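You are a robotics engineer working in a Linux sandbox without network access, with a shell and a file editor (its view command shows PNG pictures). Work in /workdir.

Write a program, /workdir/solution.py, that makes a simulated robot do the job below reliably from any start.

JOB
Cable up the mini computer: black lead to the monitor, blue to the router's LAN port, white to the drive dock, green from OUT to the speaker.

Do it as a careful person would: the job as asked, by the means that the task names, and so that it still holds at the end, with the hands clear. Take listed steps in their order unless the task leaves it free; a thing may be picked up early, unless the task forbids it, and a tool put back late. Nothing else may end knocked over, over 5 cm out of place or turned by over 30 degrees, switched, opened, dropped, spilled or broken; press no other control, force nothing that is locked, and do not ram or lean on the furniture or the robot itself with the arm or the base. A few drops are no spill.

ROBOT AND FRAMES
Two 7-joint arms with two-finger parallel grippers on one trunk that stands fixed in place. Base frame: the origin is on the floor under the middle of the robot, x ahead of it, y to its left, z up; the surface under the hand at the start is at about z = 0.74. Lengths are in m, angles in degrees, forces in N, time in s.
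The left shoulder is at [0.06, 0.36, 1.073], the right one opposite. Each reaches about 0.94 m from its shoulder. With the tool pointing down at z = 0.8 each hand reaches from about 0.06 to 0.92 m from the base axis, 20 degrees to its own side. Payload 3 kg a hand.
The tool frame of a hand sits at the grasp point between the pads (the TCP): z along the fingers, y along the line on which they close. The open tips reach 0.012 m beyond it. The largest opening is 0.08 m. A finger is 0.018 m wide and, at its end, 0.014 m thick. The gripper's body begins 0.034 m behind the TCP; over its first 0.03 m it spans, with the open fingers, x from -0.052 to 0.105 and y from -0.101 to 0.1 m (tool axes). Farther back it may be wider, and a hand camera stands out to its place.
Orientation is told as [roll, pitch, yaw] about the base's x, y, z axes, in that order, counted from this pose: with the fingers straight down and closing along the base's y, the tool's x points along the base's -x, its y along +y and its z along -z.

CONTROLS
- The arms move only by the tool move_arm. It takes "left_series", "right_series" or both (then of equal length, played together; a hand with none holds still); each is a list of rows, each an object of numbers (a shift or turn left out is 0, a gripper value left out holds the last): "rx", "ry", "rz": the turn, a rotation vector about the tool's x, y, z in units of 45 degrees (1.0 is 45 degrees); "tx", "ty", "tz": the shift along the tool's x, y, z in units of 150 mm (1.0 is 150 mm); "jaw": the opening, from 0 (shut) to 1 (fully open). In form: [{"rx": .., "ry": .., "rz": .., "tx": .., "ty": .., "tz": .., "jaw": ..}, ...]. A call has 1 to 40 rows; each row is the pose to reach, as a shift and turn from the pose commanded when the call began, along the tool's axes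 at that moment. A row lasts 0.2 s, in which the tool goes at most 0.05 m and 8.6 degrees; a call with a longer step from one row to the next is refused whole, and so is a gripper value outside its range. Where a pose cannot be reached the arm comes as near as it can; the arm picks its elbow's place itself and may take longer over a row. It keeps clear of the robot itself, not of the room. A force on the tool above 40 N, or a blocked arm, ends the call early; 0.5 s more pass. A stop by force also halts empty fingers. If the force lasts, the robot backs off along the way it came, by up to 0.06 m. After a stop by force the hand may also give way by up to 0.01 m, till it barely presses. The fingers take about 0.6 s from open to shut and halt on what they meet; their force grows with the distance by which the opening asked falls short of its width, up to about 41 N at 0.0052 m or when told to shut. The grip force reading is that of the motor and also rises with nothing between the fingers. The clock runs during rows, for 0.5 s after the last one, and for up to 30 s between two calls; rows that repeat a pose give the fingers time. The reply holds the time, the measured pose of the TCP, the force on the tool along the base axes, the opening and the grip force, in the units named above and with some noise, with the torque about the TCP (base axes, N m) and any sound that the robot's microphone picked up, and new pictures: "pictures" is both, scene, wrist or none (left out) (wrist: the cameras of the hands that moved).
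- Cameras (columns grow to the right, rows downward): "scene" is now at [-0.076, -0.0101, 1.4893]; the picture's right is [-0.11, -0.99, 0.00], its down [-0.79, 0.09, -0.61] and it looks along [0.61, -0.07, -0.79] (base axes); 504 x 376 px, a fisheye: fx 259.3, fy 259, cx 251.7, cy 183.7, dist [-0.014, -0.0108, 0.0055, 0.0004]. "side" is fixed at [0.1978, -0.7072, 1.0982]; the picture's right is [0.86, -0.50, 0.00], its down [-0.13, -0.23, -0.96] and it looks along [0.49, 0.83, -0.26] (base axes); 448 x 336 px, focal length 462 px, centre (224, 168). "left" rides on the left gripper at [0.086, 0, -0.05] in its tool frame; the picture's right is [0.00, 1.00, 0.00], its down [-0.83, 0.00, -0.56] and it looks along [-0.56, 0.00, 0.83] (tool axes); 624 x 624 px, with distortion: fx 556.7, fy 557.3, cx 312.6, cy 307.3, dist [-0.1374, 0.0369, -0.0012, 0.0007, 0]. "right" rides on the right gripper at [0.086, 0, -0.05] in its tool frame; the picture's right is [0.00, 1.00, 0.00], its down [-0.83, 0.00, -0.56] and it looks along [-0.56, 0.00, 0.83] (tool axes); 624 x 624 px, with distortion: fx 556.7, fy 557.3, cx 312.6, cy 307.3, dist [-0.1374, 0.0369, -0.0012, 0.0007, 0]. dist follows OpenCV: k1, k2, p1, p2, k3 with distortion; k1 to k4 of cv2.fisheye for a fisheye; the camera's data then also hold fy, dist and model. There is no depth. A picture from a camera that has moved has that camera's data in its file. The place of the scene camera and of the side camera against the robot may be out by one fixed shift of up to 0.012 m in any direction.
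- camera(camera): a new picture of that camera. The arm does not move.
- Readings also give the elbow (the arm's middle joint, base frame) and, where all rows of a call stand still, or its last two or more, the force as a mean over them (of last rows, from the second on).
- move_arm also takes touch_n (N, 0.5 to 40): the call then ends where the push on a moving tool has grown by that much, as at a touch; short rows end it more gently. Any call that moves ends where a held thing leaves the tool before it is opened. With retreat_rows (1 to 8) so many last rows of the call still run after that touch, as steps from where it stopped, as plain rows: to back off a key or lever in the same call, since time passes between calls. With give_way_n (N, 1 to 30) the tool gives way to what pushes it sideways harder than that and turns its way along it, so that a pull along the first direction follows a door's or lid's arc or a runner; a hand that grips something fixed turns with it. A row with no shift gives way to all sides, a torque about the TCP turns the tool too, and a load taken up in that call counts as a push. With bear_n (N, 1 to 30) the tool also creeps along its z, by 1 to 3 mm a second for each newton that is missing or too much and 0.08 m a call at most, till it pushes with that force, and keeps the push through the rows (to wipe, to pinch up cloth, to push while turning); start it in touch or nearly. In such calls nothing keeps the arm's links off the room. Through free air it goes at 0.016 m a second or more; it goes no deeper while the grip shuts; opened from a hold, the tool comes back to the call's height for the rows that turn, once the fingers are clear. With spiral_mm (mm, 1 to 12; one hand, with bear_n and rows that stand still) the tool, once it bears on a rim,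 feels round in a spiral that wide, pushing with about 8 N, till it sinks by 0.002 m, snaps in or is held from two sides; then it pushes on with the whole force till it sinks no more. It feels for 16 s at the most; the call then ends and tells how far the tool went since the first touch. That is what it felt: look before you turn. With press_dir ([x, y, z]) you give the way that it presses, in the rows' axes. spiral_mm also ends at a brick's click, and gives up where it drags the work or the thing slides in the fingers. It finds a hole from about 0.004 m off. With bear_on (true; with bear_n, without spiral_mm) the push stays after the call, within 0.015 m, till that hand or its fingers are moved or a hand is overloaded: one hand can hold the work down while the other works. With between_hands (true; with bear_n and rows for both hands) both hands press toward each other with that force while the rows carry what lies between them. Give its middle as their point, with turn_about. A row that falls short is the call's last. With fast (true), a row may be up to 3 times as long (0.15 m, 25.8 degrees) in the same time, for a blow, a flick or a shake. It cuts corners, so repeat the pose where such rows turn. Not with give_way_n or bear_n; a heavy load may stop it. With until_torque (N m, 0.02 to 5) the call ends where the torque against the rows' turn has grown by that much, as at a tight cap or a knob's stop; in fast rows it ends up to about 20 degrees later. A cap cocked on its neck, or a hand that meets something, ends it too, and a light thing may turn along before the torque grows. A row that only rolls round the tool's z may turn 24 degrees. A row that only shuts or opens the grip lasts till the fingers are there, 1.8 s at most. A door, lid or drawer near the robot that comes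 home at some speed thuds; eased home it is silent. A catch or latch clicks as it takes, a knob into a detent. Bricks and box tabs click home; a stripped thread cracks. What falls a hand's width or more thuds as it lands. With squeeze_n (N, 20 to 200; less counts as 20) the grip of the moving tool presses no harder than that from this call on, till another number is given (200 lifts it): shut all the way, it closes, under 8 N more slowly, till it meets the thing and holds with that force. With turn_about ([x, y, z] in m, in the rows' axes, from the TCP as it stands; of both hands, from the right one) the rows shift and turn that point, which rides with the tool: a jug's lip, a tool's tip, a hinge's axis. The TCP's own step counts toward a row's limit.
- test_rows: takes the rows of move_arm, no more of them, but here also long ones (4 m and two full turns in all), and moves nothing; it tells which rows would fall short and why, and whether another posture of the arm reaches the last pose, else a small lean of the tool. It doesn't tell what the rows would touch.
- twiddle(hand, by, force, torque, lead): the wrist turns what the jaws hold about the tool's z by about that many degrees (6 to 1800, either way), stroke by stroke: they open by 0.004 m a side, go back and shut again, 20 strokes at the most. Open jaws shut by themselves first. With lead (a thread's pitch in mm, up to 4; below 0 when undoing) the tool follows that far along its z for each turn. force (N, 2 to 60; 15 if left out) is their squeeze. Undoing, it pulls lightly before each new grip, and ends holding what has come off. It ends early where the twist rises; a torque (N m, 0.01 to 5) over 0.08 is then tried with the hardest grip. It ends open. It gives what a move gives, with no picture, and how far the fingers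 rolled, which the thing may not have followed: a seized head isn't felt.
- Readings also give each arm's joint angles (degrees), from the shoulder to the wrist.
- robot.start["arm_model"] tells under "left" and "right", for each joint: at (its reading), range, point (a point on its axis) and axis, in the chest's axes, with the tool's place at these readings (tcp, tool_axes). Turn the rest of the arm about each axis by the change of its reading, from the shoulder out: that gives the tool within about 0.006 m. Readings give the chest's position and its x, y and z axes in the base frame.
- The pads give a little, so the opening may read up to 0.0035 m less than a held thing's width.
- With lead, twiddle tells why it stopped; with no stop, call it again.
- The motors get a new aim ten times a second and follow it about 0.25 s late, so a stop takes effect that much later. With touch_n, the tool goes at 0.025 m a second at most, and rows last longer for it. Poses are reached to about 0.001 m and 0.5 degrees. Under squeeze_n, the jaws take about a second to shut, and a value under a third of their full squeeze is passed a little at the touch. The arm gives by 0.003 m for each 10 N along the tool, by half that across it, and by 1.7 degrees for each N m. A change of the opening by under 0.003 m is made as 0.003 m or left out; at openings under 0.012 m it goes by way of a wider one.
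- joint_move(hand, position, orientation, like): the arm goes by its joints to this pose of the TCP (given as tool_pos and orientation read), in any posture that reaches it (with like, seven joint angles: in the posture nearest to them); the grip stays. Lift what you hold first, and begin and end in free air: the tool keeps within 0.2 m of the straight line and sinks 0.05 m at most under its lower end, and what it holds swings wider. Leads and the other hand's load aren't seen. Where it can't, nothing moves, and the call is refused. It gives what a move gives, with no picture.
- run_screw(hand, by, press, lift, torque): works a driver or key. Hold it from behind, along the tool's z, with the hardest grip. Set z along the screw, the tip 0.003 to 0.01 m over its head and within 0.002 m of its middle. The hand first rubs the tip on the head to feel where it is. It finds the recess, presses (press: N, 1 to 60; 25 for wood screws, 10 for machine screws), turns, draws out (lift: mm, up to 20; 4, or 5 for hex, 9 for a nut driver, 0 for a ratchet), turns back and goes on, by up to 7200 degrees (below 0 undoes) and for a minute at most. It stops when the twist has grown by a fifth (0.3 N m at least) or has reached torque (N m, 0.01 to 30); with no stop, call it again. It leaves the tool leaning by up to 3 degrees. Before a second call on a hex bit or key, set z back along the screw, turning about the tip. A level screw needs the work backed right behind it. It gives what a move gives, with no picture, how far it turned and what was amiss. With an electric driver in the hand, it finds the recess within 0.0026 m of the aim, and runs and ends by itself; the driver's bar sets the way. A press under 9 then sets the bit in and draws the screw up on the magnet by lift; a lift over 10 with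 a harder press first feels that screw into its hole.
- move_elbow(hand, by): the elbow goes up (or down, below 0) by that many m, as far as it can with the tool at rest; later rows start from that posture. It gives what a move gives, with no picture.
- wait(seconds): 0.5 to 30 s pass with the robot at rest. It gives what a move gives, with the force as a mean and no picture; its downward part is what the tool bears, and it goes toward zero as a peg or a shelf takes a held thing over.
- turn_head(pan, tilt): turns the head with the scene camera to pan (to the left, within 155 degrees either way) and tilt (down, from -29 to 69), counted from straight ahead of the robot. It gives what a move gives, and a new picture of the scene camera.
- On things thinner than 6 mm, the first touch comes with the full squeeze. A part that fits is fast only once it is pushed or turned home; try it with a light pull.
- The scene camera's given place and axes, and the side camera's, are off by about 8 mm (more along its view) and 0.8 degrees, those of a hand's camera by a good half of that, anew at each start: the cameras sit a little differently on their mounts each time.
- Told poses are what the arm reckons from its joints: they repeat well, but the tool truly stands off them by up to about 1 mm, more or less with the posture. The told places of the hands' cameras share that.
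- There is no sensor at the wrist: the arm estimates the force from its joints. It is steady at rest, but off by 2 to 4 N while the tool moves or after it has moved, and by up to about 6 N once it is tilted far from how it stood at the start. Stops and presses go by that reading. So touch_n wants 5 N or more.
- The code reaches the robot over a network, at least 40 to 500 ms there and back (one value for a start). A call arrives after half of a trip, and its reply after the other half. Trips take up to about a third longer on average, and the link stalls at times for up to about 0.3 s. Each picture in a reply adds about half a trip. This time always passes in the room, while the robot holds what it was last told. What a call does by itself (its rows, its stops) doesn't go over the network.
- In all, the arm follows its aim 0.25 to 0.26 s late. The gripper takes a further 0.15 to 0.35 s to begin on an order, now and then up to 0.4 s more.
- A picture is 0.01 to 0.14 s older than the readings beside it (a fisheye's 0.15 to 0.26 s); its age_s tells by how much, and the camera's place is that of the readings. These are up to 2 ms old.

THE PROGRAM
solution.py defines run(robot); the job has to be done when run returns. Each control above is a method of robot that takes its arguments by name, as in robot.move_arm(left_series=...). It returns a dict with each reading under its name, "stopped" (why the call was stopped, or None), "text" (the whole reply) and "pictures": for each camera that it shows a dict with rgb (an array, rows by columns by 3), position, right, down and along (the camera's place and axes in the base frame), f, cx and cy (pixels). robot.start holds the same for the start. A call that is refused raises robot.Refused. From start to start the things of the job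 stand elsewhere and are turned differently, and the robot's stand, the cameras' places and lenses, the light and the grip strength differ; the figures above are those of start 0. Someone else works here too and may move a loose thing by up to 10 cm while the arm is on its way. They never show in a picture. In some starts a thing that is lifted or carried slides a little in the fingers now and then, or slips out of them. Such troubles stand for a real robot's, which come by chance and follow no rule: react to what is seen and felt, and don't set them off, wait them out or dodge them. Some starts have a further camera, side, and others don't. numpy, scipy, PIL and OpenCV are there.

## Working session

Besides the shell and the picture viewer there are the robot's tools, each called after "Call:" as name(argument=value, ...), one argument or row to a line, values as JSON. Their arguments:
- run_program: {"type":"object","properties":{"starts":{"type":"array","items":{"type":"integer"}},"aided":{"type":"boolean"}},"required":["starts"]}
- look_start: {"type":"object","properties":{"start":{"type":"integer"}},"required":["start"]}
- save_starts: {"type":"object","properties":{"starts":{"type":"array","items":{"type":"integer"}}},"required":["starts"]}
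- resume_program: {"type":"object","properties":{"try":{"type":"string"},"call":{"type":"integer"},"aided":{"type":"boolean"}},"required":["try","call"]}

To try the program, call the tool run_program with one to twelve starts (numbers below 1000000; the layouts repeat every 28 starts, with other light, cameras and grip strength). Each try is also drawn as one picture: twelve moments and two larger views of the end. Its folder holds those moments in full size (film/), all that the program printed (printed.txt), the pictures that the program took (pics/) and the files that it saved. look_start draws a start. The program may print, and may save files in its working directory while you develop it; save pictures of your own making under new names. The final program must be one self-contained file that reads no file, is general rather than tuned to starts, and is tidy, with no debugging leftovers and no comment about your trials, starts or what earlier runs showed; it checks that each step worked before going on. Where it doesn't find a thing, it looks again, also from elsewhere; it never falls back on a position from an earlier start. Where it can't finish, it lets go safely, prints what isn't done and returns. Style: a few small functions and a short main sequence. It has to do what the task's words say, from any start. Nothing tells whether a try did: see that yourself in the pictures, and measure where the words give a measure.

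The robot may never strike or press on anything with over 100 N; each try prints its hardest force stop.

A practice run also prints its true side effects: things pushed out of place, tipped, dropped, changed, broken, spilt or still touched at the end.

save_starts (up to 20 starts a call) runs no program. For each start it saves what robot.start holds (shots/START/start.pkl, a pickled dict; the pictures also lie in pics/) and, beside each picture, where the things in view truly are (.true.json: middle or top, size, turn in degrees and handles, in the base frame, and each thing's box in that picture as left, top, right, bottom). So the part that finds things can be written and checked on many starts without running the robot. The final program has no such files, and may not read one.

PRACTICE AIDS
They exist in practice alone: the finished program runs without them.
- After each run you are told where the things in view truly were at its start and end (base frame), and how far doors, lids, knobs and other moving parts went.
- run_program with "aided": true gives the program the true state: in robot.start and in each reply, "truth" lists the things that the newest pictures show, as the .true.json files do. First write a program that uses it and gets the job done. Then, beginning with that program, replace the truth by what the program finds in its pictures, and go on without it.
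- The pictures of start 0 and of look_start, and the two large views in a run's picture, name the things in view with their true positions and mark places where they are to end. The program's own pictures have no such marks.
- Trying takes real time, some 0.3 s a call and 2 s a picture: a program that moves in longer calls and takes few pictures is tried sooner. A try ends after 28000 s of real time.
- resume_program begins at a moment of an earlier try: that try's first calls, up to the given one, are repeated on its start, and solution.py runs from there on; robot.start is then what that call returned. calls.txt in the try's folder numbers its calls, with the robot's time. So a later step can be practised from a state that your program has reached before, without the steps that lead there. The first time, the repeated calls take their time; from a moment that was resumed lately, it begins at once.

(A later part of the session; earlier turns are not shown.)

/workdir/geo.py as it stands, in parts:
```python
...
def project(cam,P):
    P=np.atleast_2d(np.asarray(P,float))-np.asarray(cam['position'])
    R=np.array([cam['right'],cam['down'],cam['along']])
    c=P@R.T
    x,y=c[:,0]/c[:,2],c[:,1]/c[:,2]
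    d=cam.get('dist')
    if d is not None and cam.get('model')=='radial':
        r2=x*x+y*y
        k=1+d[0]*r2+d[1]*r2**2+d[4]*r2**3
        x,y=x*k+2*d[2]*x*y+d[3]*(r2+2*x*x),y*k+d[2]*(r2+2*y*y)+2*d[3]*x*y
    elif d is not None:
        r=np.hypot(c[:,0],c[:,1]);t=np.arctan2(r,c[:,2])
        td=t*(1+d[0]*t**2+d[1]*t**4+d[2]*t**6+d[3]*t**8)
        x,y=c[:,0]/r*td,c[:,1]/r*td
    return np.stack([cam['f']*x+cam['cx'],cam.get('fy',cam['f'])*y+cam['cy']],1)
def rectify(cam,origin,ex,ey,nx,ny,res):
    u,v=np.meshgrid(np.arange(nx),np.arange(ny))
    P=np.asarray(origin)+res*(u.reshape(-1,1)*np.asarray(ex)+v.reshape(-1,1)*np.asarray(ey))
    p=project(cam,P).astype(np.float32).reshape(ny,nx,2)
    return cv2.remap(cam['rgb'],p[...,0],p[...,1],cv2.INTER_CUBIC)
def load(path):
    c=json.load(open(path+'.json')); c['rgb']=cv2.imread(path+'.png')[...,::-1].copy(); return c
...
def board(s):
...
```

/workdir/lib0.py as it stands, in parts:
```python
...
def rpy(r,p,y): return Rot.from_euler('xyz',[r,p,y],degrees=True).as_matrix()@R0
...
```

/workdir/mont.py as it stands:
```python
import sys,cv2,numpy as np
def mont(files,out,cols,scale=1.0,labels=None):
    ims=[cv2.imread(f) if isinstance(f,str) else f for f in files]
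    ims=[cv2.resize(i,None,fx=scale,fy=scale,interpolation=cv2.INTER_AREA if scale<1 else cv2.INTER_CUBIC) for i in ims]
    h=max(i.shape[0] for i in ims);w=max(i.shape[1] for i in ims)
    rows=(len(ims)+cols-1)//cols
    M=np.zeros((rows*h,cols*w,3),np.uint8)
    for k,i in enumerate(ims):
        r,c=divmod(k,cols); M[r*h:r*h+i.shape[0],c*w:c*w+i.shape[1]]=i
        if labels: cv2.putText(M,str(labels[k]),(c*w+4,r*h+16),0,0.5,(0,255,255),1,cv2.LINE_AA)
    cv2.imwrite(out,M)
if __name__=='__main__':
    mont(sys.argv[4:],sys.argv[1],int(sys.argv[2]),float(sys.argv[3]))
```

Call:
run_program(
  starts=[0,13,15],
  aided=true,
)

```text
start 0: the program ran to its end; ended at 109 s after 52 calls; force stops 0; side effects: none; picture: runs/005_start0/film.png
truly, at the start (base frame, m): black lead middle [0.673, 0.22, 0.749]; black plug middle [0.689, 0.075, 0.752], turned 178.0 degrees; black plug middle [0.647, 0.076, 0.752], turned 178.0 degrees; blue lead middle [0.597, 0.222, 0.749]; blue plug middle [0.613, 0.075, 0.753], turned 178.0 degrees; blue plug middle [0.571, 0.077, 0.753], turned 178.0 degrees; white lead middle [0.582, -0.227, 0.748]; white plug middle [0.608, -0.084, 0.751], turned -2.0 degrees; white plug middle [0.566, -0.082, 0.751], turned -2.0 degrees; green lead middle [0.658, -0.23, 0.748]; green plug middle [0.684, -0.084, 0.751], turned -2.0 degrees; green plug middle [0.642, -0.082, 0.751], turned -2.0 degrees; speaker middle [0.786, -0.304, 0.821], turned -92.0 degrees; drive dock middle [0.79, -0.174, 0.807], turned -92.0 degrees; small monitor middle [0.805, 0.303, 0.837], turned -92.0 degrees; door lever middle [0.389, 0.572, 1.021], turned to -0.0 degrees (shut 0.0, open 40.0)
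truly, at the end (base frame, m): black lead middle [0.673, 0.22, 0.749]; black plug middle [0.689, 0.075, 0.752], turned 178.0 degrees; black plug middle [0.647, 0.076, 0.752], turned 178.0 degrees; blue lead middle [0.597, 0.222, 0.749]; blue plug middle [0.613, 0.075, 0.753], turned 178.0 degrees; blue plug middle [0.571, 0.077, 0.753], turned 178.0 degrees; white lead middle [0.582, -0.227, 0.748]; white plug middle [0.608, -0.084, 0.751], turned -2.0 degrees; white plug middle [0.566, -0.082, 0.751], turned -2.0 degrees; green lead middle [0.658, -0.23, 0.748]; green plug middle [0.684, -0.084, 0.751], turned -2.0 degrees; green plug middle [0.642, -0.082, 0.751], turned -2.0 degrees; door lever middle [0.389, 0.572, 1.021], turned to -0.0 degrees (shut 0.0, open 40.0); drive dock middle [0.79, -0.174, 0.807], turned -92.0 degrees; speaker middle [0.786, -0.304, 0.821], turned -92.0 degrees; teal job board middle [0.708, -0.006, 0.766], turned -92.0 degrees
truly, parts that move: door lever turns from 0 (shut) to 40 (open) degrees: -0 at the start, -0 to -0 on the way, -0 at the end; door turns from 0 (shut) to 100 (open) degrees: 0 at the start, 0 to 0 on the way, 0 at the end
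.0151 0.1 None
t=68.5 right [0.6222, -0.1538, 0.9994] [-0.1, -14.9, -1.7] err [-0.6 -0.2 -0.6] F [-0.8, -0.3, -0.3] gap 0.0796 0.0 None
t=70.9 right [0.689, -0.301, 0.8204] [0.0, -30.1, -1.8] err [ 0.8 -0.3  0.4] F [-2.0, -0.3, 0.9] gap 0.0796 0.1 None
t=72.5 right [0.6787, -0.3001, 0.8299] [0.1, -15.1, -2.0] err [ 0.5  0.3 -0.1] F [0.4, -0.2, 0.0] gap 0.0796 0.1 None
t=73.9 right [0.6179, -0.2986, 0.8301] [-0.1, -29.8, -1.8] err [-0.3 -0.1  0.1] F [-0.2, -0.3, 0.0] gap 0.0796 0.0 None
t=75.7 right [0.6919, -0.1701, 0.8201] [0.0, -30.2, -1.8] err [-0.4  0.6  0.1] F [-0.5, -0.5, 0.4] gap 0.0796 0.1 None
t=77.2 right [0.6822, -0.1707, 0.8304] [0.0, -14.8, -1.6] err [-0.1 -0.3  0.4] F [0.1, -1.4, -0.9] gap 0.0796 0.0 None
t=78.8 right [0.6226, -0.169, 0.8294] [-0.1, -30.0, -1.8] err [ 0.3 -0.5 -0.6] F [-1.2, -1.0, -0.1] gap 0.0796 0.0 None
t=80.8 right [0.696, -0.0253, 0.8211] [-0.1, -30.0, -1.8] err [-0.8  0.5  1.1] F [-0.4, -1.4, 0.1] gap 0.0796 0.1 None
t=82.4 right [0.687, -0.0263, 0.8302] [0.3, -15.3, -1.9] err [ 0.2 -0.8  0.2] F [0.4, -0.5, -0.2] gap 0.0796 0.1 None
t=83.8 right [0.6273, -0.0229, 0.83] [-0.1, -29.7, -1.7] err [0.4 0.7 0. ] F [-0.4, -0.6, 0.2] gap 0.0796 0.0 None
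t=85.4 right [0.6374, -0.0848, 0.905] [0.2, -20.2, -2.1] err [-1.  -0.8 -0.5] F [-0.5, -0.6, 0.2] gap 0.0796 0.0 None
t=87.4 right [0.6563, -0.1438, 0.9059] [-0.2, -19.8, 33.7] err [0.9 0.8 0.4] F [-0.8, -0.2, 0.4] gap 0.0796 0.1 None
t=90.3 right [0.6592, -0.0251, 0.9055] [0.2, -20.0, -37.0] err [ 0.  -0.5 -0. ] F [0.0, 0.1, 1.4] gap 0.0796 0.2 None
t=92.5 right [0.6609, -0.0849, 0.9755] [0.1, 0.1, -1.7] err [-0.1 -0.2  0.5] F [-0.6, 0.9, -1.0] gap 0.0796 0.1 None
t=94.5 right [0.562, -0.0812, 0.8914] [-0.2, -34.7, -2.0] err [ 0.3  0.4 -0.6] F [-0.4, -0.5, 1.4] gap 0.0796 0.2 None
t=96.5 right [0.6359, -0.1429, 0.9175] [19.8, -15.2, -1.6] err [0.1 0.6 0.3] F [-1.4, 1.2, -0.1] gap 0.0796 0.1 None
t=98.7 right [0.6395, -0.0247, 0.9176] [-19.8, -15.2, -1.8] err [-0.  -0.2  0.4] F [1.0, -0.3, -1.2] gap 0.0796 0.1 None
t=100.2 right [0.5674, -0.0824, 0.9862] [0.0, -14.9, -1.7] err [ 0.4 -0.6 -0.2] F [0.8, -0.7, 0.3] gap 0.0796 0.0 None
t=102.0 right [0.6648, -0.0847, 0.8708] [0.0, 9.8, -1.9] err [-0.2  0.1  0.8] F [0.6, -1.1, 0.4] gap 0.0796 0.0 None
t=105.6 right [0.6261, -0.0435, 0.8697] [0.2, 20.0, 88.3] err [-0.1  0.1 -0.3] F [1.4, -0.8, -0.1] gap 0.0796 0.0 None
t=108.8 right [0.6229, -0.1531, 0.9998] [0.1, 0.0, -2.1] err [ 0.1  0.5 -0.2] F [1.4, 1.4, -0.4] gap 0.0796 0.1 None

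start 13: the program ran to its end; ended at 106 s after 52 calls; force stops 0; side effects: none; picture: runs/005_start13/film.png
truly, at the start (base frame, m): black lead middle [0.725, 0.398, 0.749]; black plug middle [0.73, 0.252, 0.752], turned 174.0 degrees; black plug middle [0.688, 0.257, 0.752], turned 174.0 degrees; blue lead middle [0.649, 0.406, 0.749]; blue plug middle [0.654, 0.258, 0.753], turned 174.0 degrees; blue plug middle [0.613, 0.263, 0.753], turned 174.0 degrees; white lead middle [0.601, -0.041, 0.748]; white plug middle [0.637, 0.1, 0.751], turned -6.0 degrees; white plug middle [0.595, 0.105, 0.751], turned -6.0 degrees; green lead middle [0.676, -0.049, 0.748]; green plug middle [0.713, 0.095, 0.751], turned -6.0 degrees; green plug middle [0.671, 0.099, 0.751], turned -6.0 degrees; teal job board middle [0.742, 0.17, 0.766], turned -96.0 degrees; router middle [0.847, 0.321, 0.816], turned -96.0 degrees; door lever middle [0.389, 0.722, 1.021], turned to -0.0 degrees (shut 0.0, open 40.0); mini computer middle [0.83, 0.16, 0.777], turned -96.0 degrees
truly, at the end (base frame, m): black lead middle [0.725, 0.398, 0.749]; black plug middle [0.73, 0.252, 0.752], turned 174.0 degrees; black plug middle [0.688, 0.257, 0.752], turned 174.0 degrees; blue lead middle [0.649, 0.406, 0.749]; blue plug middle [0.654, 0.258, 0.753], turned 174.0 degrees; blue plug middle [0.613, 0.263, 0.753], turned 174.0 degrees; white lead middle [0.601, -0.041, 0.748]; white plug middle [0.637, 0.1, 0.751], turned -6.0 degrees; white plug middle [0.595, 0.105, 0.751], turned -6.0 degrees; green lead middle [0.676, -0.049, 0.748]; green plug middle [0.713, 0.095, 0.751], turned -6.0 degrees; green plug middle [0.671, 0.099, 0.751], turned -6.0 degrees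; drive dock middle [0.812, -0.004, 0.807], turned -96.0 degrees; speaker middle [0.798, -0.133, 0.821], turned -96.0 degrees; teal job board middle [0.742, 0.17, 0.766], turned -96.0 degrees; mini computer middle [0.83, 0.16, 0.777], turned -96.0 degrees
truly, parts that move: door lever turns from 0 (shut) to 40 (open) degrees: -0 at the start, -0 to -0 on the way, -0 at the end
0.2  0. ] F [-0.6, 2.0, 4.5] gap 0.0148 0.0 None
t=66.8 right [0.6464, 0.0296, 1.0] [0.1, -15.2, -6.2] err [0.1 0.1 0. ] F [-0.5, 0.5, 0.8] gap 0.0794 0.0 None
t=69.3 right [0.6995, -0.1226, 0.8203] [-0.1, -29.8, -6.1] err [-0.6 -0.4  0.3] F [-1.0, 1.4, 3.1] gap 0.0794 0.0 None
t=70.8 right [0.6907, -0.1208, 0.83] [0.0, -14.8, -6.2] err [0.5 0.3 0. ] F [0.0, 0.3, 0.0] gap 0.0794 0.1 None
t=72.5 right [0.6298, -0.115, 0.8293] [0.1, -30.2, -6.4] err [-0.8 -0.4 -0.7] F [0.1, 1.1, 3.2] gap 0.0794 0.0 None
t=74.4 right [0.7145, 0.0069, 0.8194] [-0.1, -30.0, -6.4] err [ 0.2 -0.1 -0.6] F [-0.8, 1.5, 2.8] gap 0.0794 0.0 None
t=76.1 right [0.7044, 0.0084, 0.8309] [0.1, -14.9, -6.2] err [0.1 0.3 0.9] F [-0.8, 1.9, 1.7] gap 0.0794 0.0 None
t=77.8 right [0.6449, 0.0145, 0.8295] [0.0, -30.1, -6.3] err [ 0.2 -0.1 -0.5] F [-0.8, 2.7, 2.2] gap 0.0794 0.1 None
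t=79.9 right [0.7295, 0.1514, 0.8202] [0.0, -30.1, -6.3] err [-0.5  0.3  0.2] F [-0.9, 1.2, 3.3] gap 0.0794 0.0 None
t=81.6 right [0.7205, 0.152, 0.8295] [-0.3, -14.9, -6.1] err [ 0.4 -0.2 -0.5] F [0.2, 0.7, 1.8] gap 0.0794 0.1 None
t=83.3 right [0.6599, 0.1586, 0.8299] [0.0, -30.1, -6.1] err [-0.6 -0.1 -0.1] F [-0.3, 1.6, 2.5] gap 0.0794 0.0 None
t=85.0 right [0.6672, 0.097, 0.9056] [0.2, -20.1, -6.3] err [-0.  -0.6  0.1] F [0.6, 1.2, 2.3] gap 0.0794 0.1 None
t=87.1 right [0.6801, 0.0366, 0.9055] [-0.1, -20.0, 28.7] err [ 0.6  0.7 -0. ] F [-0.4, 1.6, 1.4] gap 0.0794 0.0 None
t=90.3 right [0.6918, 0.1548, 0.9055] [-0.2, -19.6, -40.9] err [-0.8 -0.4 -0. ] F [-0.9, 0.7, 1.5] gap 0.0794 0.1 None
t=92.6 right [0.6896, 0.0954, 0.9753] [0.0, -0.1, -6.2] err [-0.1  0.2  0.3] F [-0.4, -0.3, -0.2] gap 0.0794 0.0 None
t=94.7 right [0.5909, 0.1064, 0.8912] [0.0, -35.2, -6.4] err [-0.1  0.4 -0.8] F [-1.3, 2.1, 3.7] gap 0.0794 0.1 None
t=96.6 right [0.6601, 0.0388, 0.9174] [20.1, -14.8, -6.4] err [0.  0.3 0.2] F [-0.9, 0.5, 1.1] gap 0.0794 0.1 None
t=98.7 right [0.6721, 0.147, 0.917] [-16.7, -15.0, -6.1] err [-0.9 -9.9 -0.2] F [-0.6, -0.5, 2.2] gap 0.0794 0.1 None
t=100.9 right [0.5958, 0.1047, 0.9862] [0.0, -15.3, -6.4] err [-0.4 -0.7 -0.2] F [-1.1, 1.5, 1.2] gap 0.0794 0.0 None
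t=103.5 right [0.6922, 0.0941, 0.8698] [0.0, 10.4, -6.2] err [-1.5 -0.7 -0.2] F [-1.3, 0.2, -0.2] gap 0.0794 0.0 None
t=104.4 right [0.6922, 0.0942, 0.8699] [0.0, 10.3, -6.2] err [ 33.9 -44.7  -0.1] F [-1.1, 0.2, -0.3] gap 0.0794 0.0 None
t=106.3 right [0.6458, 0.0291, 0.9987] [0.1, 0.0, -6.2] err [-0.5 -0.4 -1.3] F [0.2, -0.3, -0.4] gap 0.0794 0.0 None

start 15: the program ran to its end; ended at 117 s after 52 calls; force stops 0; side effects: none; picture: runs/005_start15/film.png
truly, at the start (base frame, m): black lead middle [0.67, 0.275, 0.749]; black plug middle [0.706, 0.134, 0.752], turned -174.0 degrees; black plug middle [0.665, 0.129, 0.752], turned -174.0 degrees; blue lead middle [0.595, 0.267, 0.749]; blue plug middle [0.631, 0.124, 0.753], turned -174.0 degrees; blue plug middle [0.589, 0.119, 0.753], turned -174.0 degrees; white lead middle [0.642, -0.18, 0.748]; white plug middle [0.648, -0.034, 0.751], turned 6.0 degrees; white plug middle [0.606, -0.039, 0.751], turned 6.0 degrees; green lead middle [0.718, -0.172, 0.748]; green plug middle [0.723, -0.024, 0.751], turned 6.0 degrees; green plug middle [0.682, -0.028, 0.751], turned 6.0 degrees; small monitor middle [0.79, 0.376, 0.837], turned -84.0 degrees; router middle [0.806, 0.227, 0.816], turned -84.0 degrees; speaker middle [0.855, -0.228, 0.821], turned -84.0 degrees; drive dock middle [0.841, -0.099, 0.807], turned -84.0 degrees
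truly, at the end (base frame, m): black lead middle [0.67, 0.275, 0.749]; black plug middle [0.706, 0.134, 0.752], turned -174.0 degrees; black plug middle [0.665, 0.129, 0.752], turned -174.0 degrees; blue lead middle [0.595, 0.267, 0.749]; blue plug middle [0.631, 0.124, 0.753], turned -174.0 degrees; blue plug middle [0.589, 0.119, 0.753], turned -174.0 degrees; white lead middle [0.642, -0.18, 0.748]; white plug middle [0.648, -0.034, 0.751], turned 6.0 degrees; white plug middle [0.606, -0.039, 0.751], turned 6.0 degrees; green lead middle [0.718, -0.172, 0.748]; green plug middle [0.723, -0.024, 0.751], turned 6.0 degrees; green plug middle [0.682, -0.028, 0.751], turned 6.0 degrees; door lever middle [0.389, 0.622, 1.021], turned to -0.0 degrees (shut 0.0, open 40.0); drive dock middle [0.841, -0.099, 0.807], turned -84.0 degrees; speaker middle [0.855, -0.228, 0.821], turned -84.0 degrees; teal job board middle [0.736, 0.056, 0.766], turned -84.0 degrees
truly, parts that move: door lever turns from 0 (shut) to 40 (open) degrees: -0 at the start, -0 to -0 on the way, -0 at the end; door turns from 0 (shut) to 100 (open) degrees: 0 at the start, 0 to 0 on the way, 0 at the end
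] F [-1.1, 1.5, 2.1] gap 0.0149 0.1 None
t=73.5 right [0.6726, -0.1012, 0.9994] [0.4, -14.7, 6.0] err [ 0.3  0.3 -0.6] F [0.0, 0.3, 2.4] gap 0.0795 0.1 None
t=76.0 right [0.7569, -0.2386, 0.8209] [-0.3, -30.0, 6.3] err [-0.6 -0.4  0.9] F [-1.7, -0.3, 1.3] gap 0.0795 0.1 None
t=77.7 right [0.7473, -0.2391, 0.83] [0.1, -15.2, 6.1] err [-0.2  0.1  0. ] F [-2.0, -1.5, 2.4] gap 0.0795 0.1 None
t=79.2 right [0.6882, -0.2461, 0.8296] [0.1, -30.0, 6.0] err [ 0.3 -0.4 -0.4] F [-1.2, -1.1, 0.9] gap 0.0795 0.1 None
t=81.2 right [0.7437, -0.1085, 0.8199] [0.1, -29.9, 6.0] err [ 0.2  0.4 -0.1] F [-1.0, -0.8, 2.6] gap 0.0795 0.1 None
t=82.7 right [0.7337, -0.1105, 0.8304] [-0.1, -15.1, 6.1] err [ 0.1 -0.5  0.4] F [-1.3, -0.7, 1.1] gap 0.0795 0.2 None
t=84.3 right [0.6741, -0.1165, 0.8298] [0.0, -29.6, 6.4] err [ 0.2 -0.1 -0.2] F [-2.2, 0.7, 2.0] gap 0.0795 0.1 None
t=86.4 right [0.7281, 0.0359, 0.8201] [-0.1, -30.0, 6.5] err [0.1 0.7 0.1] F [-1.0, -0.4, 1.7] gap 0.0795 0.1 None
t=88.2 right [0.7176, 0.0333, 0.8305] [0.2, -15.2, 6.0] err [-0.4 -0.9  0.5] F [-1.0, -0.3, 0.8] gap 0.0795 0.0 None
t=89.7 right [0.6589, 0.0282, 0.8302] [-0.3, -30.1, 6.0] err [0.5 0.5 0.2] F [-2.3, 0.2, 1.1] gap 0.0795 0.1 None
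t=91.4 right [0.6778, -0.0303, 0.9057] [0.2, -20.0, 6.1] err [-0.3  0.2  0.2] F [-1.0, -0.5, 1.5] gap 0.0795 0.1 None
t=93.6 right [0.7036, -0.088, 0.9051] [-0.1, -19.8, 41.0] err [ 0.2  0.1 -0.4] F [-1.7, 0.1, 0.6] gap 0.0795 0.2 None
t=96.8 right [0.6902, 0.0311, 0.9051] [0.2, -19.8, -28.5] err [-0.3 -0.1 -0.4] F [-1.4, -2.3, 1.0] gap 0.0795 0.1 None
t=99.1 right [0.6997, -0.028, 0.9757] [-0.1, -0.4, 6.0] err [-0.9  0.1  0.7] F [-2.0, 0.7, 1.2] gap 0.0795 0.0 None
t=101.4 right [0.6013, -0.0391, 0.892] [-0.1, -34.8, 6.0] err [-0.6 -0.4  0. ] F [0.7, 1.1, 2.3] gap 0.0795 0.2 None
t=103.5 right [0.6843, -0.0888, 0.9179] [20.1, -15.0, 6.2] err [0.5 1.  0.7] F [-0.8, -1.6, 2.0] gap 0.0795 0.1 None
t=105.8 right [0.6709, 0.0287, 0.9164] [-20.2, -15.1, 6.1] err [-0.1  0.1 -0.8] F [-0.6, 1.9, 1.0] gap 0.0795 0.0 None
t=107.6 right [0.608, -0.0389, 0.9865] [0.0, -15.1, 6.2] err [ 0.9 -0.8  0.1] F [-1.4, 0.1, 3.9] gap 0.0795 0.1 None
t=109.5 right [0.703, -0.0273, 0.8695] [0.2, 10.2, 6.5] err [-1.6  0.3 -0.5] F [-0.5, -0.4, -0.2] gap 0.0795 0.1 None
t=113.3 right [0.6615, 0.0079, 0.8701] [0.1, 20.1, 96.1] err [1.  0.  0.1] F [-0.5, 1.4, 1.8] gap 0.0795 0.0 None
t=116.6 right [0.6723, -0.1012, 0.9995] [0.3, 0.0, 5.8] err [-0.   0.3 -0.5] F [-0.7, -0.2, 0.1] gap 0.0795 0.1 None
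```

```bash
cd /workdir; cat > t3.py <<'E'
from geo import *
from mont import mont
import glob
from scipy.spatial.transform import Rotation as Rot
o,yaw,T=board(15); o[2]=0
Q=Rot.from_euler('z',yaw).as_matrix()
B=lambda *p:o+Q@np.array(p)
L=sorted(glob.glob('runs/005_start15/pics/*_left.png'))[1:];R=sorted(glob.glob('runs/005_start15/pics/*_right.png'))[1:]
ims=[]
for f,y in ((L[3],0.312),(L[6],0.14),(L[9],0.066),(L[9],0.033),(R[9],0.0),(R[9],-0.033),(R[6],-0.165),(R[3],-0.295)):
    c=load(f[:-4])
    im=rectify(c,B(0.118,y+0.02,0.776+0.025),-Q[:,1],[0,0,-1],400,400,0.0001)[...,::-1].copy()
    for k in range(0,400,50):
        cv2.line(im,(k,390),(k,400),(0,255,255));cv2.line(im,(0,k),(10,k),(0,255,255))
    ims.append(im)
mont(ims,'v/a.png',4,1)
ims=[cv2.imread(f)[424:] for r in (0,13,15) for h in ('left','right') for f in sorted(glob.glob(f'runs/005_start{r}/pics/*_{h}.png'))[1:4]]
mont(ims,'v/b.png',3,0.8)
E
python3 t3.py
```

```text
(no output)
```

View /workdir/v/a.png

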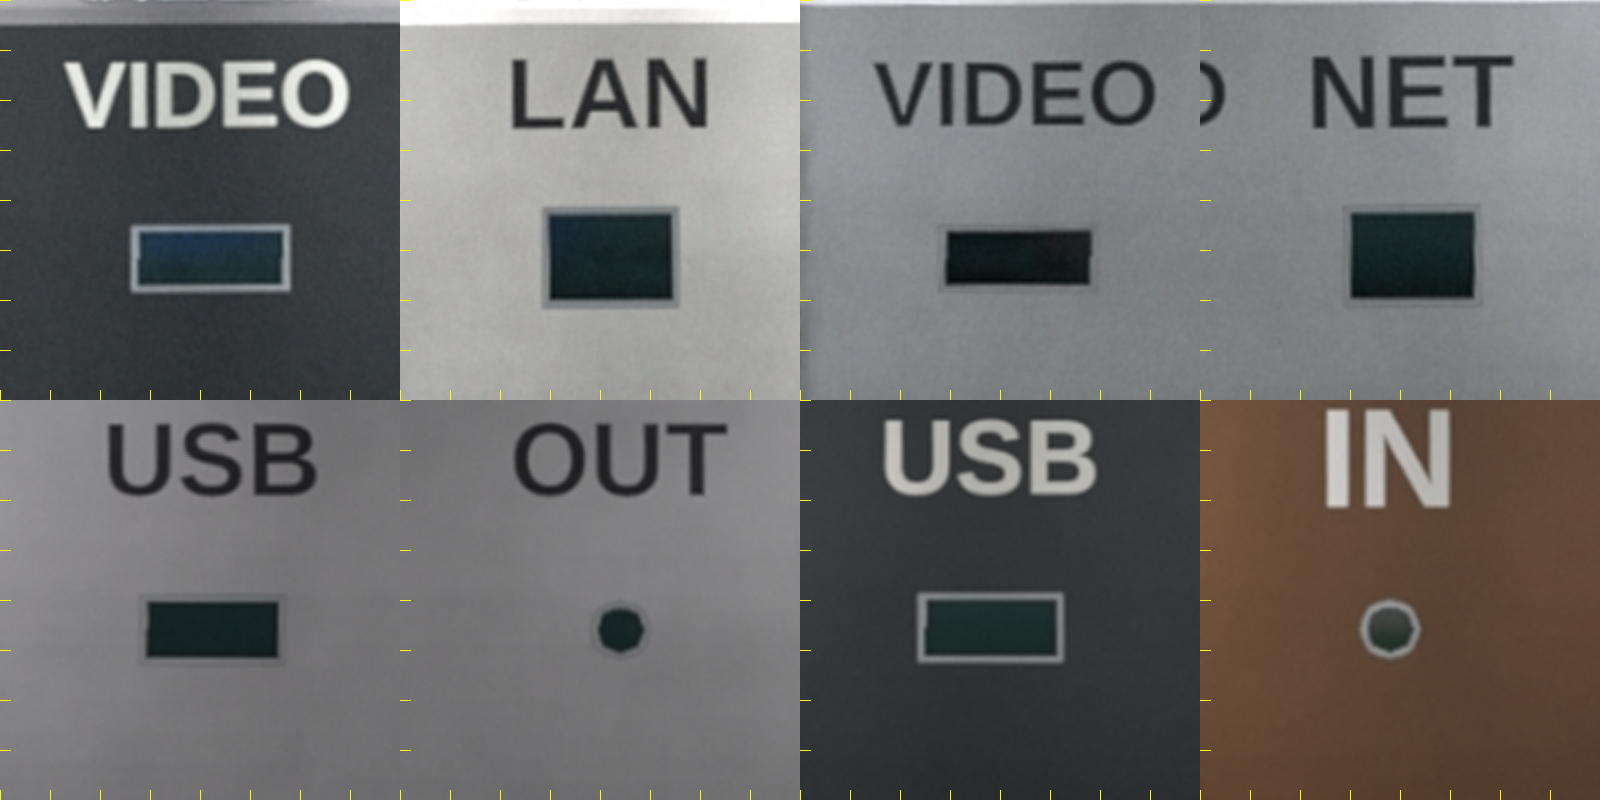

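View /workdir/v/b.png

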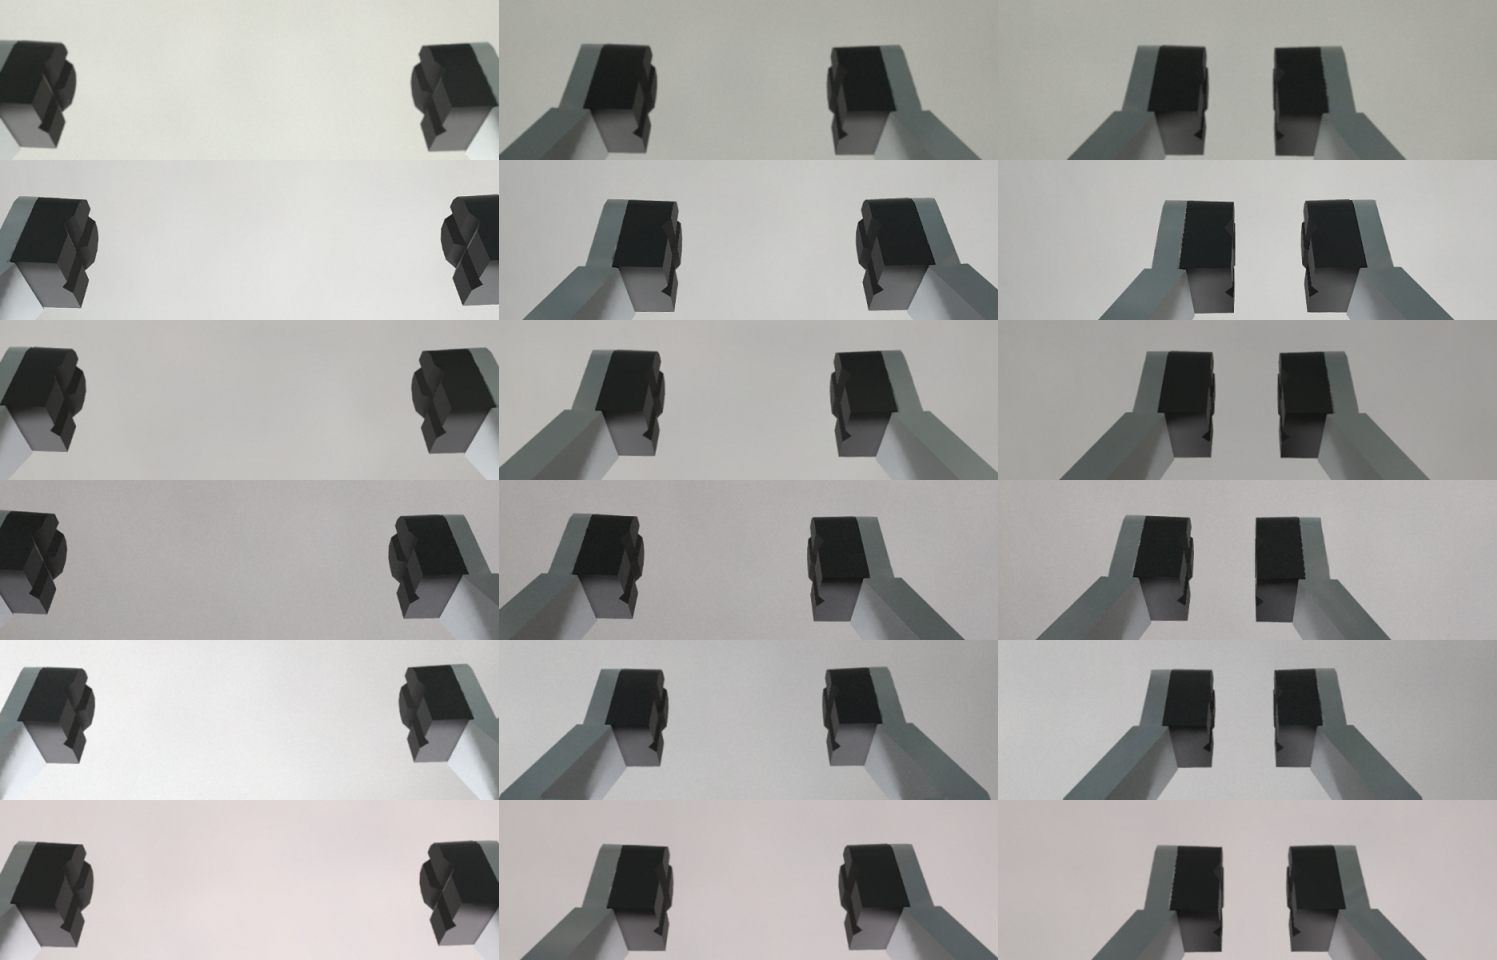

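```bash
cd /workdir; cat > t4.py <<'E'
from geo import *
from lib0 import rpy
from scipy.spatial.transform import Rotation as Rot
np.set_printoptions(precision=4,suppress=True,linewidth=160)
for s in range(0,28,4):
    d=pickle.load(open(f'shots/{s}/start.pkl','rb'))
    for h in ('left','right'):
        c=d['pictures'][h]; Q=rpy(*d[h+'_orientation']); p=np.array(d[h+'_tool_pos'])
        print(s,h,Q.T@(c['position']-p),Q.T@c['along'],Q.T@c['right'],c['f'],c['fy'],c['cx'],c['cy'],c['dist'])
E
python3 t4.py; cat runs/005_start0/calls.txt | head -8 | cut -c1-200
cat > t5.py <<'E'
from geo import *
from mont import mont
import glob,sys
from scipy.spatial.transform import Rotation as Rot
from scipy.optimize import least_squares
np.set_printoptions(precision=2,suppress=True,linewidth=160)
PORTS={'mon':(0.312,14.5,5.2),'wan':(0.184,12.3,8.6),'lan':(0.140,12.3,8.6),'video':(0.066,14.5,5.2),'net':(0.033,12.3,8.6),'usb':(0,12.6,5.2),'out':(-0.033,4.2,0),'mic':(-0.066,4.2,0),'dock':(-0.165,12.6,5.2),'spk':(-0.295,4.2,0)}
def templ(w,h,res):
    nx,ny=int((w/2+2)/res),int(((h or w)/2+2)/res)
    x,y=np.meshgrid(np.arange(-nx,nx+1)*res,np.arange(-ny,ny+1)*res)
    d=np.maximum(abs(x)-w/2,abs(y)-h/2) if h else np.hypot(x,y)-w/2
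    t=(d*np.exp(-d*d/(2*0.45**2))).astype(np.float32)
    t[t>0]/=t[t>0].sum(); t[t<0]/=-t[t<0].sum()
    return t
def detect(c,P,Q,w,h,win):
    res=0.125
    t=templ(w,h,res); m=int(win/res)
    ny,nx=t.shape[0]+2*m,t.shape[1]+2*m
    org=P+Q[:,1]*(nx//2)*res/1000+Q[:,2]*(ny//2)*res/1000
    uv=project(c,P)[0]
    if (P-c['position'])@c['along']<0.75*np.linalg.norm(P-c['position']) or not(25<uv[0]<599 and 25<uv[1]<599): return None
    if uv[1]>450 and abs(uv[0]-312)>150: return None
    im=rectify(c,org,-Q[:,1],-Q[:,2],nx,ny,res/1000).astype(np.float32).mean(2)
    r=cv2.matchTemplate(np.log(im+15),t,cv2.TM_CCORR)
    i,j=np.unravel_index(r.argmax(),r.shape)
    if not(0<i<r.shape[0]-1 and 0<j<r.shape[1]-1): return None
    sub=lambda a,b,c:(a-c)/(2*(a-2*b+c))
    di,dj=i+sub(*r[i-1:i+2,j])-m,j+sub(*r[i,j-1:j+2])-m
    X=P-Q[:,1]*dj*res/1000-Q[:,2]*di*res/1000
    return project(c,X)[0],r.max()
def corr(c,k):
    R=np.array([c['right'],c['down'],c['along']]).T
    u,_,v=np.linalg.svd(R);R=u@v
    R2=R@Rot.from_rotvec(k[3:6]).as_matrix()
    return dict(c,position=np.array(c['position'])+R@k[:3],right=R2[:,0],down=R2[:,1],along=R2[:,2])
if __name__=='__main__':
  out={}
  for s in (0,13,15):
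    o,yaw,T=board(s); o[2]=0
    Q=Rot.from_euler('z',yaw).as_matrix()
    for h in ('left','right'):
        cams=[load(f[:-4]) for f in sorted(glob.glob(f'runs/005_start{s}/pics/*_{h}.png'))[4:-2]]
        names=list(PORTS); X0=np.array([o+Q@[0.118,PORTS[n][0],0.776] for n in names]); x=np.zeros(6+30)
        for it,win in enumerate((8,2)):
            obs=[]
            for ci,c in enumerate(cams):
                cc=corr(c,x[:6])
                for ni,n in enumerate(names):
                    r=detect(cc,X0[ni]+Q@x[6+3*ni:9+3*ni],Q,*PORTS[n][1:],win)
                    if r is not None and r[1]>0.1: obs.append((ci,ni,r[0],r[1]))
            def f(x):
                C=[corr(c,x[:6]) for c in cams]
                return np.concatenate([project(C[ci],X0[ni]+Q@x[6+3*ni:9+3*ni])[0]-uv for ci,ni,uv,_ in obs]+[x[6:]*10])
            r=least_squares(f,x,loss='cauchy',f_scale=2 if it==0 else 0.7,x_scale=0.001);x=r.x
        e=f(x)[:-30].reshape(-1,2)
        print(s,h,len(obs),'med err',np.median(np.linalg.norm(e,axis=1)).round(2),'90%',np.percentile(np.linalg.norm(e,axis=1),90).round(2),'t',x[:3]*1000,'r',np.degrees(x[3:6]))
        print('   ',' '.join(f"{n}{np.round(x[6+3*i:9+3*i]*1000,1)}" for i,n in enumerate(names) if sum(o_[1]==i for o_ in obs)>3))
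        out[s,h]=x
  pickle.dump(out,open('ba.pkl','wb'))
E
python3 t5.py
```

```text
0 left [ 0.0866  0.0004 -0.0498] [-0.5622  0.0016  0.827 ] [ 0.0004  1.     -0.0016] 556.7 557.3 312.6 307.3 [-0.1374  0.0369 -0.0012  0.0007  0.    ]
0 right [ 0.0866 -0.0001 -0.0503] [-0.5617  0.0006  0.8273] [-0.0005  1.     -0.0011] 556.7 557.3 312.6 307.3 [-0.1374  0.0369 -0.0012  0.0007  0.    ]
4 left [ 0.0867  0.     -0.0502] [-0.5635 -0.0008  0.8262] [-0.0006  1.      0.0007] 556.7 557.3 312.6 307.3 [-0.1374  0.0369 -0.0012  0.0007  0.    ]
4 right [ 0.0863 -0.0005 -0.0503] [-0.5631 -0.0009  0.8264] [-0.0016  1.      0.0001] 556.7 557.3 312.6 307.3 [-0.1374  0.0369 -0.0012  0.0007  0.    ]
8 left [ 0.0859 -0.0006 -0.0502] [-0.5636  0.0017  0.826 ] [ 0.002   1.     -0.0006] 556.7 557.3 312.6 307.3 [-0.1374  0.0369 -0.0012  0.0007  0.    ]
8 right [ 0.0861 -0.0002 -0.0503] [-0.563   0.001   0.8265] [ 0.0012  1.     -0.0004] 556.7 557.3 312.6 307.3 [-0.1374  0.0369 -0.0012  0.0007  0.    ]
12 left [ 0.0867 -0.0003 -0.0501] [-0.5629  0.0002  0.8265] [0.002  1.     0.0011] 556.7 557.3 312.6 307.3 [-0.1374  0.0369 -0.0012  0.0007  0.    ]
12 right [ 0.0861 -0.0005 -0.05  ] [-0.5629 -0.0006  0.8265] [0.0012 1.     0.0015] 556.7 557.3 312.6 307.3 [-0.1374  0.0369 -0.0012  0.0007  0.    ]
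16 left [ 0.086   0.0008 -0.0502] [-0.5625 -0.0001  0.8267] [-0.0016  1.     -0.0009] 556.7 557.3 312.6 307.3 [-0.1374  0.0369 -0.0012  0.0007  0.    ]
16 right [ 0.0866  0.0005 -0.0501] [-0.5621 -0.0005  0.8272] [-0.0019  1.     -0.0007] 556.7 557.3 312.6 307.3 [-0.1374  0.0369 -0.0012  0.0007  0.    ]
20 left [ 0.0866  0.0004 -0.0502] [-0.562  -0.0013  0.8272] [-0.0001  1.      0.0015] 556.7 557.3 312.6 307.3 [-0.1374  0.0369 -0.0012  0.0007  0.    ]
20 right [ 0.0866  0.     -0.05  ] [-0.5618 -0.0009  0.8274] [0.     1.     0.0011] 556.7 557.3 312.6 307.3 [-0.1374  0.0369 -0.0012  0.0007  0.    ]
24 left [ 0.0867  0.0002 -0.0504] [-0.5619  0.001   0.8273] [ 0.0002  1.     -0.0009] 556.7 557.3 312.6 307.3 [-0.1374  0.0369 -0.0012  0.0007  0.    ]
24 right [ 0.0864 -0.0003 -0.0502] [-0.5615  0.0003  0.8275] [ 0.0001  1.     -0.0004] 556.7 557.3 312.6 307.3 [-0.1374  0.0369 -0.0012  0.0007  0.    ]
1 1.8 s move_arm
2 3.6 s move_arm
3 8.1 s move_arm
4 9.7 s move_arm
5 11.2 s move_arm
6 13.0 s move_arm
7 15.4 s move_arm
8 16.8 s move_arm
0 left 80 med err 0.4 90% 0.69 t [2.73 0.35 1.23] r [-0.07 -0.25 -0.27]
    mon[-0.7  1.3  3.4] wan[-0.7  1.3  3.5] lan[-0.6  1.3  3.5] video[-0.4  1.3  3.4] net[-0.5  0.3  3.4] usb[-0.4 -0.8  3.3] out[-0.4 -1.8  3.2] mic[-0.2 -1.   2.9]
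0 right 65 med err 0.33 90% 0.74 t [-3.56  1.95  4.24] r [-0.67 -0.28  0.18]
    video[-0.6  0.1  3.6] net[-1.  -1.   3.8] usb[-1.  -2.   3.8] out[-1.  -2.9  3.7] mic[-0.9 -1.9  3.6] dock[-0.9  0.2  3.5] spk[-1.   0.3  3.6]
13 left 81 med err 0.33 90% 0.62 t [ 0.96  3.14 -1.92] r [ 0.06 -0.2  -0.06]
    mon[-0.3 -1.1  3.3] wan[-0.7 -1.2  3.6] lan[-0.7 -1.1  3.5] video[-0.8 -1.   3.5] net[-0.7 -1.9  3.4] usb[-0.7 -3.   3.3] out[-0.8 -3.9  3.3] mic[-0.9 -2.9  3.3]
13 right 68 med err 0.36 90% 0.78 t [ 5.58  1.16 -3.41] r [-0.09  0.05 -0.28]
    video[-1.6  1.1  3.1] net[-1.3  0.2  3.1] usb[-1.3 -1.   3.1] out[-1.1 -2.   3.1] mic[-1.1 -1.1  3.1] dock[-0.7  0.8  3.2]
15 left 82 med err 0.25 90% 0.49 t [ 1.76 -0.03 -9.65] r [-0.59 -0.14  0.34]
    mon[-1.4  0.2  3.1] wan[-1.4  0.1  3. ] lan[-1.3  0.1  3. ] video[-1.1  0.2  3. ] net[-1.2 -0.9  3.1] usb[-1.2 -1.9  3.1] out[-1.2 -2.8  3.2] mic[-1.1 -1.7  3.2]
15 right 68 med err 0.49 90% 0.84 t [-1.89 -0.74 -1.94] r [-0.41  0.39 -0.15]
    video[-1.4  0.   3.2] net[-1.5 -1.   3.2] usb[-1.5 -2.   3.2] out[-1.4 -2.9  3.2] mic[-1.3 -1.9  3.1] dock[-1.5  0.1  3.4] spk[-1.5  0.2  3.3]
```

```bash
cd /workdir; cat > lib1.py <<'E'
import numpy as np, cv2, json, pickle, os, sys
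sys.path.insert(0,'/workdir')
from scipy.spatial.transform import Rotation as Rot
from scipy.optimize import least_squares
np.set_printoptions(precision=2,suppress=True,linewidth=160)
R0=np.diag([-1.,1.,-1.])
def rpy(r,p,y): return Rot.from_euler('xyz',[r,p,y],degrees=True).as_matrix()@R0
def ori(yaw,tilt,roll=0): return rpy(roll,-tilt,yaw)
LOG=open('log.txt','a')
def log(*a): print(*a,file=LOG,flush=True)
class Bot:
    def __init__(s,robot):
        s.r=robot; s.last=robot.start; s.hist=[]
    def keep(s,L):
        s.last=L
        s.hist.append({k:({c:{a:b for a,b in p.items() if a!='rgb'} for c,p in v.items()} if k=='pictures' else v) for k,v in L.items()})
        pickle.dump(s.hist,open('hist.pkl','wb'))
        return L
    def pose(s,h):
        return np.array(s.last[h+'_tool_pos']), rpy(*s.last[h+'_orientation'])
    def rows(s,h,way,step=0.04,turn=7.5,jaw=None,hold=0):
        p0,Q0=s.pose(h); p,Q=p0,Q0; rows=[]
        for w in way:
            p1=np.array(w[0],float); Q1=w[1] if w[1] is not None else Q
            rv=Rot.from_matrix(Q.T@Q1).as_rotvec()
            n=int(max(1,np.ceil(np.linalg.norm(p1-p)/step),np.ceil(np.degrees(np.linalg.norm(rv))/turn)))
            for k in range(1,n+1):
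                pk=p+(p1-p)*k/n; Qk=Q@Rot.from_rotvec(rv*k/n).as_matrix()
                t=Q0.T@(pk-p0)/0.15; r=Rot.from_matrix(Q0.T@Qk).as_rotvec(degrees=True)/45
                d=dict(zip(('tx','ty','tz','rx','ry','rz'),map(float,[*t,*r])))
                if jaw is not None: d['jaw']=jaw/0.08
                rows.append(d)
            p,Q=p1,Q1
        return rows+[rows[-1]]*hold
    def go(s,h,way,step=0.04,turn=7.5,jaw=None,hold=0,**kw):
        L=s.keep(s.r.move_arm(**{h+'_series':s.rows(h,way,step,turn,jaw,hold)},**kw))
        p,Q=s.pose(h)
        extra=[l for l in L['text'].split('\n') if not l.startswith(('t:','left','right','chest','head'))]
        log(f"t={L['t']:.1f}",h[0],L[h+'_tool_pos'],L[h+'_orientation'],'err',np.round((p-way[-1][0])*1000,1),'F',L[h+'_contact_force'],'gap',L[h+'_finger_gap'],L[h+'_gripper_force'],L['stopped'] or '',extra or '')
        return L
    def by(s,h,d,**kw):
        p,Q=s.pose(h); return s.go(h,[(p+d,Q)],**kw)
    def cam(s,c):
        return s.keep(s.r.camera(camera=c))['pictures'][c]
def board_truth(robot):
    T=robot.start['truth']
    if isinstance(T,dict): T=T['things']
    P={}
    for t in T:
        if 'plug' in t['name']: P.setdefault(t['name'],[]).append(np.array(t['centre']))
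    L=np.mean(P['black plug']+P['blue plug'],0);Rr=np.mean(P['white plug']+P['green plug'],0)
    o=(L+Rr)/2; o[2]=0
    yaw=np.arctan2((L-Rr)[1],(L-Rr)[0])-np.pi/2
    Q=Rot.from_euler('z',yaw).as_matrix()
    return (lambda x,y,z: o+Q@np.array([x,y,z])), np.degrees(yaw)
E
cat > e3.py <<'E'
def run(robot):
    b=Bot(robot)
    print(os.getcwd(), os.path.exists('/workdir/ba.pkl'))
    B,yaw=board_truth(robot)
    ex=B(1,0,0)-B(0,0,0)
    h='left'
    b.go('right',[([0.45,-0.4,1.1],ori(0,0))])
    def tcp(c,Q): return c-Q[:,2]*0.007
    Q=ori(yaw-90,15)
    g=B(0.017-0.003,0.081+0.0065+0.001,0.752)
    zt=0.746+0.012*np.cos(np.radians(15))+0.006*np.sin(np.radians(15))+0.001
    p=g-Q[:,2]*(zt-0.752)/np.cos(np.radians(15))
    b.go(h,[(p+[0,0,0.1],Q)],jaw=0.034)
    b.go(h,[(p+[0,0,0.03],Q)],pictures='wrist')
    b.go(h,[(p+[0,0,0.004],Q)],step=0.015,hold=1)
    b.go(h,[(p,Q)],hold=2,pictures='both')
    b.go(h,[(p,Q)],jaw=0,pictures='wrist')
    b.by(h,[0,0,0.03],step=0.015,pictures='both')
    off=Q.T@(g-Q@np.zeros(3)-p)   # grip point in tool
    Q2=ori(yaw,15)
    port=B(0.1173,0.312+0.0013,0.7794)
    nose=0.026
    pre=port-ex*(nose+0.02)-Q2@off
    b.go(h,[(B(0.0,0.2,0.80),ori(yaw-45,15)),(pre-ex*0.02+[0,0,0.005],Q2)],step=0.02,pictures='both')
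    b.go(h,[(pre,Q2)],hold=2,pictures='wrist')
    b.go(h,[(pre+ex*0.017,Q2)],hold=2,step=0.01)
    b.go(h,[(pre+ex*0.017,Q2)],hold=2,pictures='wrist')
    for i in range(20):
        L=b.by(h,ex*0.001,hold=2)
        if -np.dot(L[h+'_contact_force'],ex)>25: break
    b.cam(h); b.cam('side')
    for i in range(14):
        L=b.by(h,-ex*0.001,hold=2)
        if np.dot(L[h+'_contact_force'],ex)>4: break
    b.cam(h)
E
cat lib1.py e3.py > solution.py
```

```text
(no output)
```

Call:
run_program(
  starts=[0],
  aided=true,
)

```text
start 0: the program crashed; ended at 41 s after 33 calls; force stops 2, the hardest at 48 N; side effects: cab monitor is still touched; picture: runs/006_start0/film.png
truly, at the start (base frame, m): black lead middle [0.673, 0.22, 0.749]; black plug middle [0.689, 0.075, 0.752], turned 178.0 degrees; black plug middle [0.647, 0.076, 0.752], turned 178.0 degrees; blue lead middle [0.597, 0.222, 0.749]; blue plug middle [0.613, 0.075, 0.753], turned 178.0 degrees; blue plug middle [0.571, 0.077, 0.753], turned 178.0 degrees; white lead middle [0.582, -0.227, 0.748]; white plug middle [0.608, -0.084, 0.751], turned -2.0 degrees; white plug middle [0.566, -0.082, 0.751], turned -2.0 degrees; green lead middle [0.658, -0.23, 0.748]; green plug middle [0.684, -0.084, 0.751], turned -2.0 degrees; green plug middle [0.642, -0.082, 0.751], turned -2.0 degrees; speaker middle [0.786, -0.304, 0.821], turned -92.0 degrees; drive dock middle [0.79, -0.174, 0.807], turned -92.0 degrees; small monitor middle [0.805, 0.303, 0.837], turned -92.0 degrees; door lever middle [0.389, 0.572, 1.021], turned to -0.0 degrees (shut 0.0, open 40.0)
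truly, at the end (base frame, m): black lead middle [0.673, 0.22, 0.749]; black plug middle [0.689, 0.075, 0.752], turned 178.0 degrees; black plug middle [0.647, 0.076, 0.752], turned 178.0 degrees; blue lead middle [0.597, 0.222, 0.749]; blue plug middle [0.614, 0.075, 0.753], turned 180.0 degrees; blue plug middle [0.571, 0.077, 0.753], turned 178.0 degrees; white lead middle [0.582, -0.227, 0.748]; white plug middle [0.608, -0.084, 0.751], turned -2.0 degrees; white plug middle [0.566, -0.082, 0.751], turned -2.0 degrees; green lead middle [0.658, -0.23, 0.748]; green plug middle [0.684, -0.084, 0.751], turned -2.0 degrees; green plug middle [0.642, -0.082, 0.751], turned -2.0 degrees; small monitor middle [0.806, 0.303, 0.837], turned -92.0 degrees; router middle [0.801, 0.153, 0.816], turned -92.0 degrees; teal job board middle [0.708, -0.006, 0.766], turned -92.0 degrees; mini computer middle [0.795, -0.009, 0.777], turned -92.0 degrees
truly, parts that move: door lever turns from 0 (shut) to 40 (open) degrees: -0 at the start, -0 to -0 on the way, -0 at the end
/workdir/runs/006_start0 True
Traceback (most recent call last):
  File "solution.py", line 88, in run
    L=b.by(h,-ex*0.001,hold=2)
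  File "solution.py", line 42, in by
    p,Q=s.pose(h); return s.go(h,[(p+d,Q)],**kw)
        ~~~~~~^^^
  File "solution.py", line 20, in pose
    return np.array(s.last[h+'_tool_pos']), rpy(*s.last[h+'_orientation'])
                    ~~~~~~^^^^^^^^^^^^^^^
KeyError: 'left_tool_pos'
```

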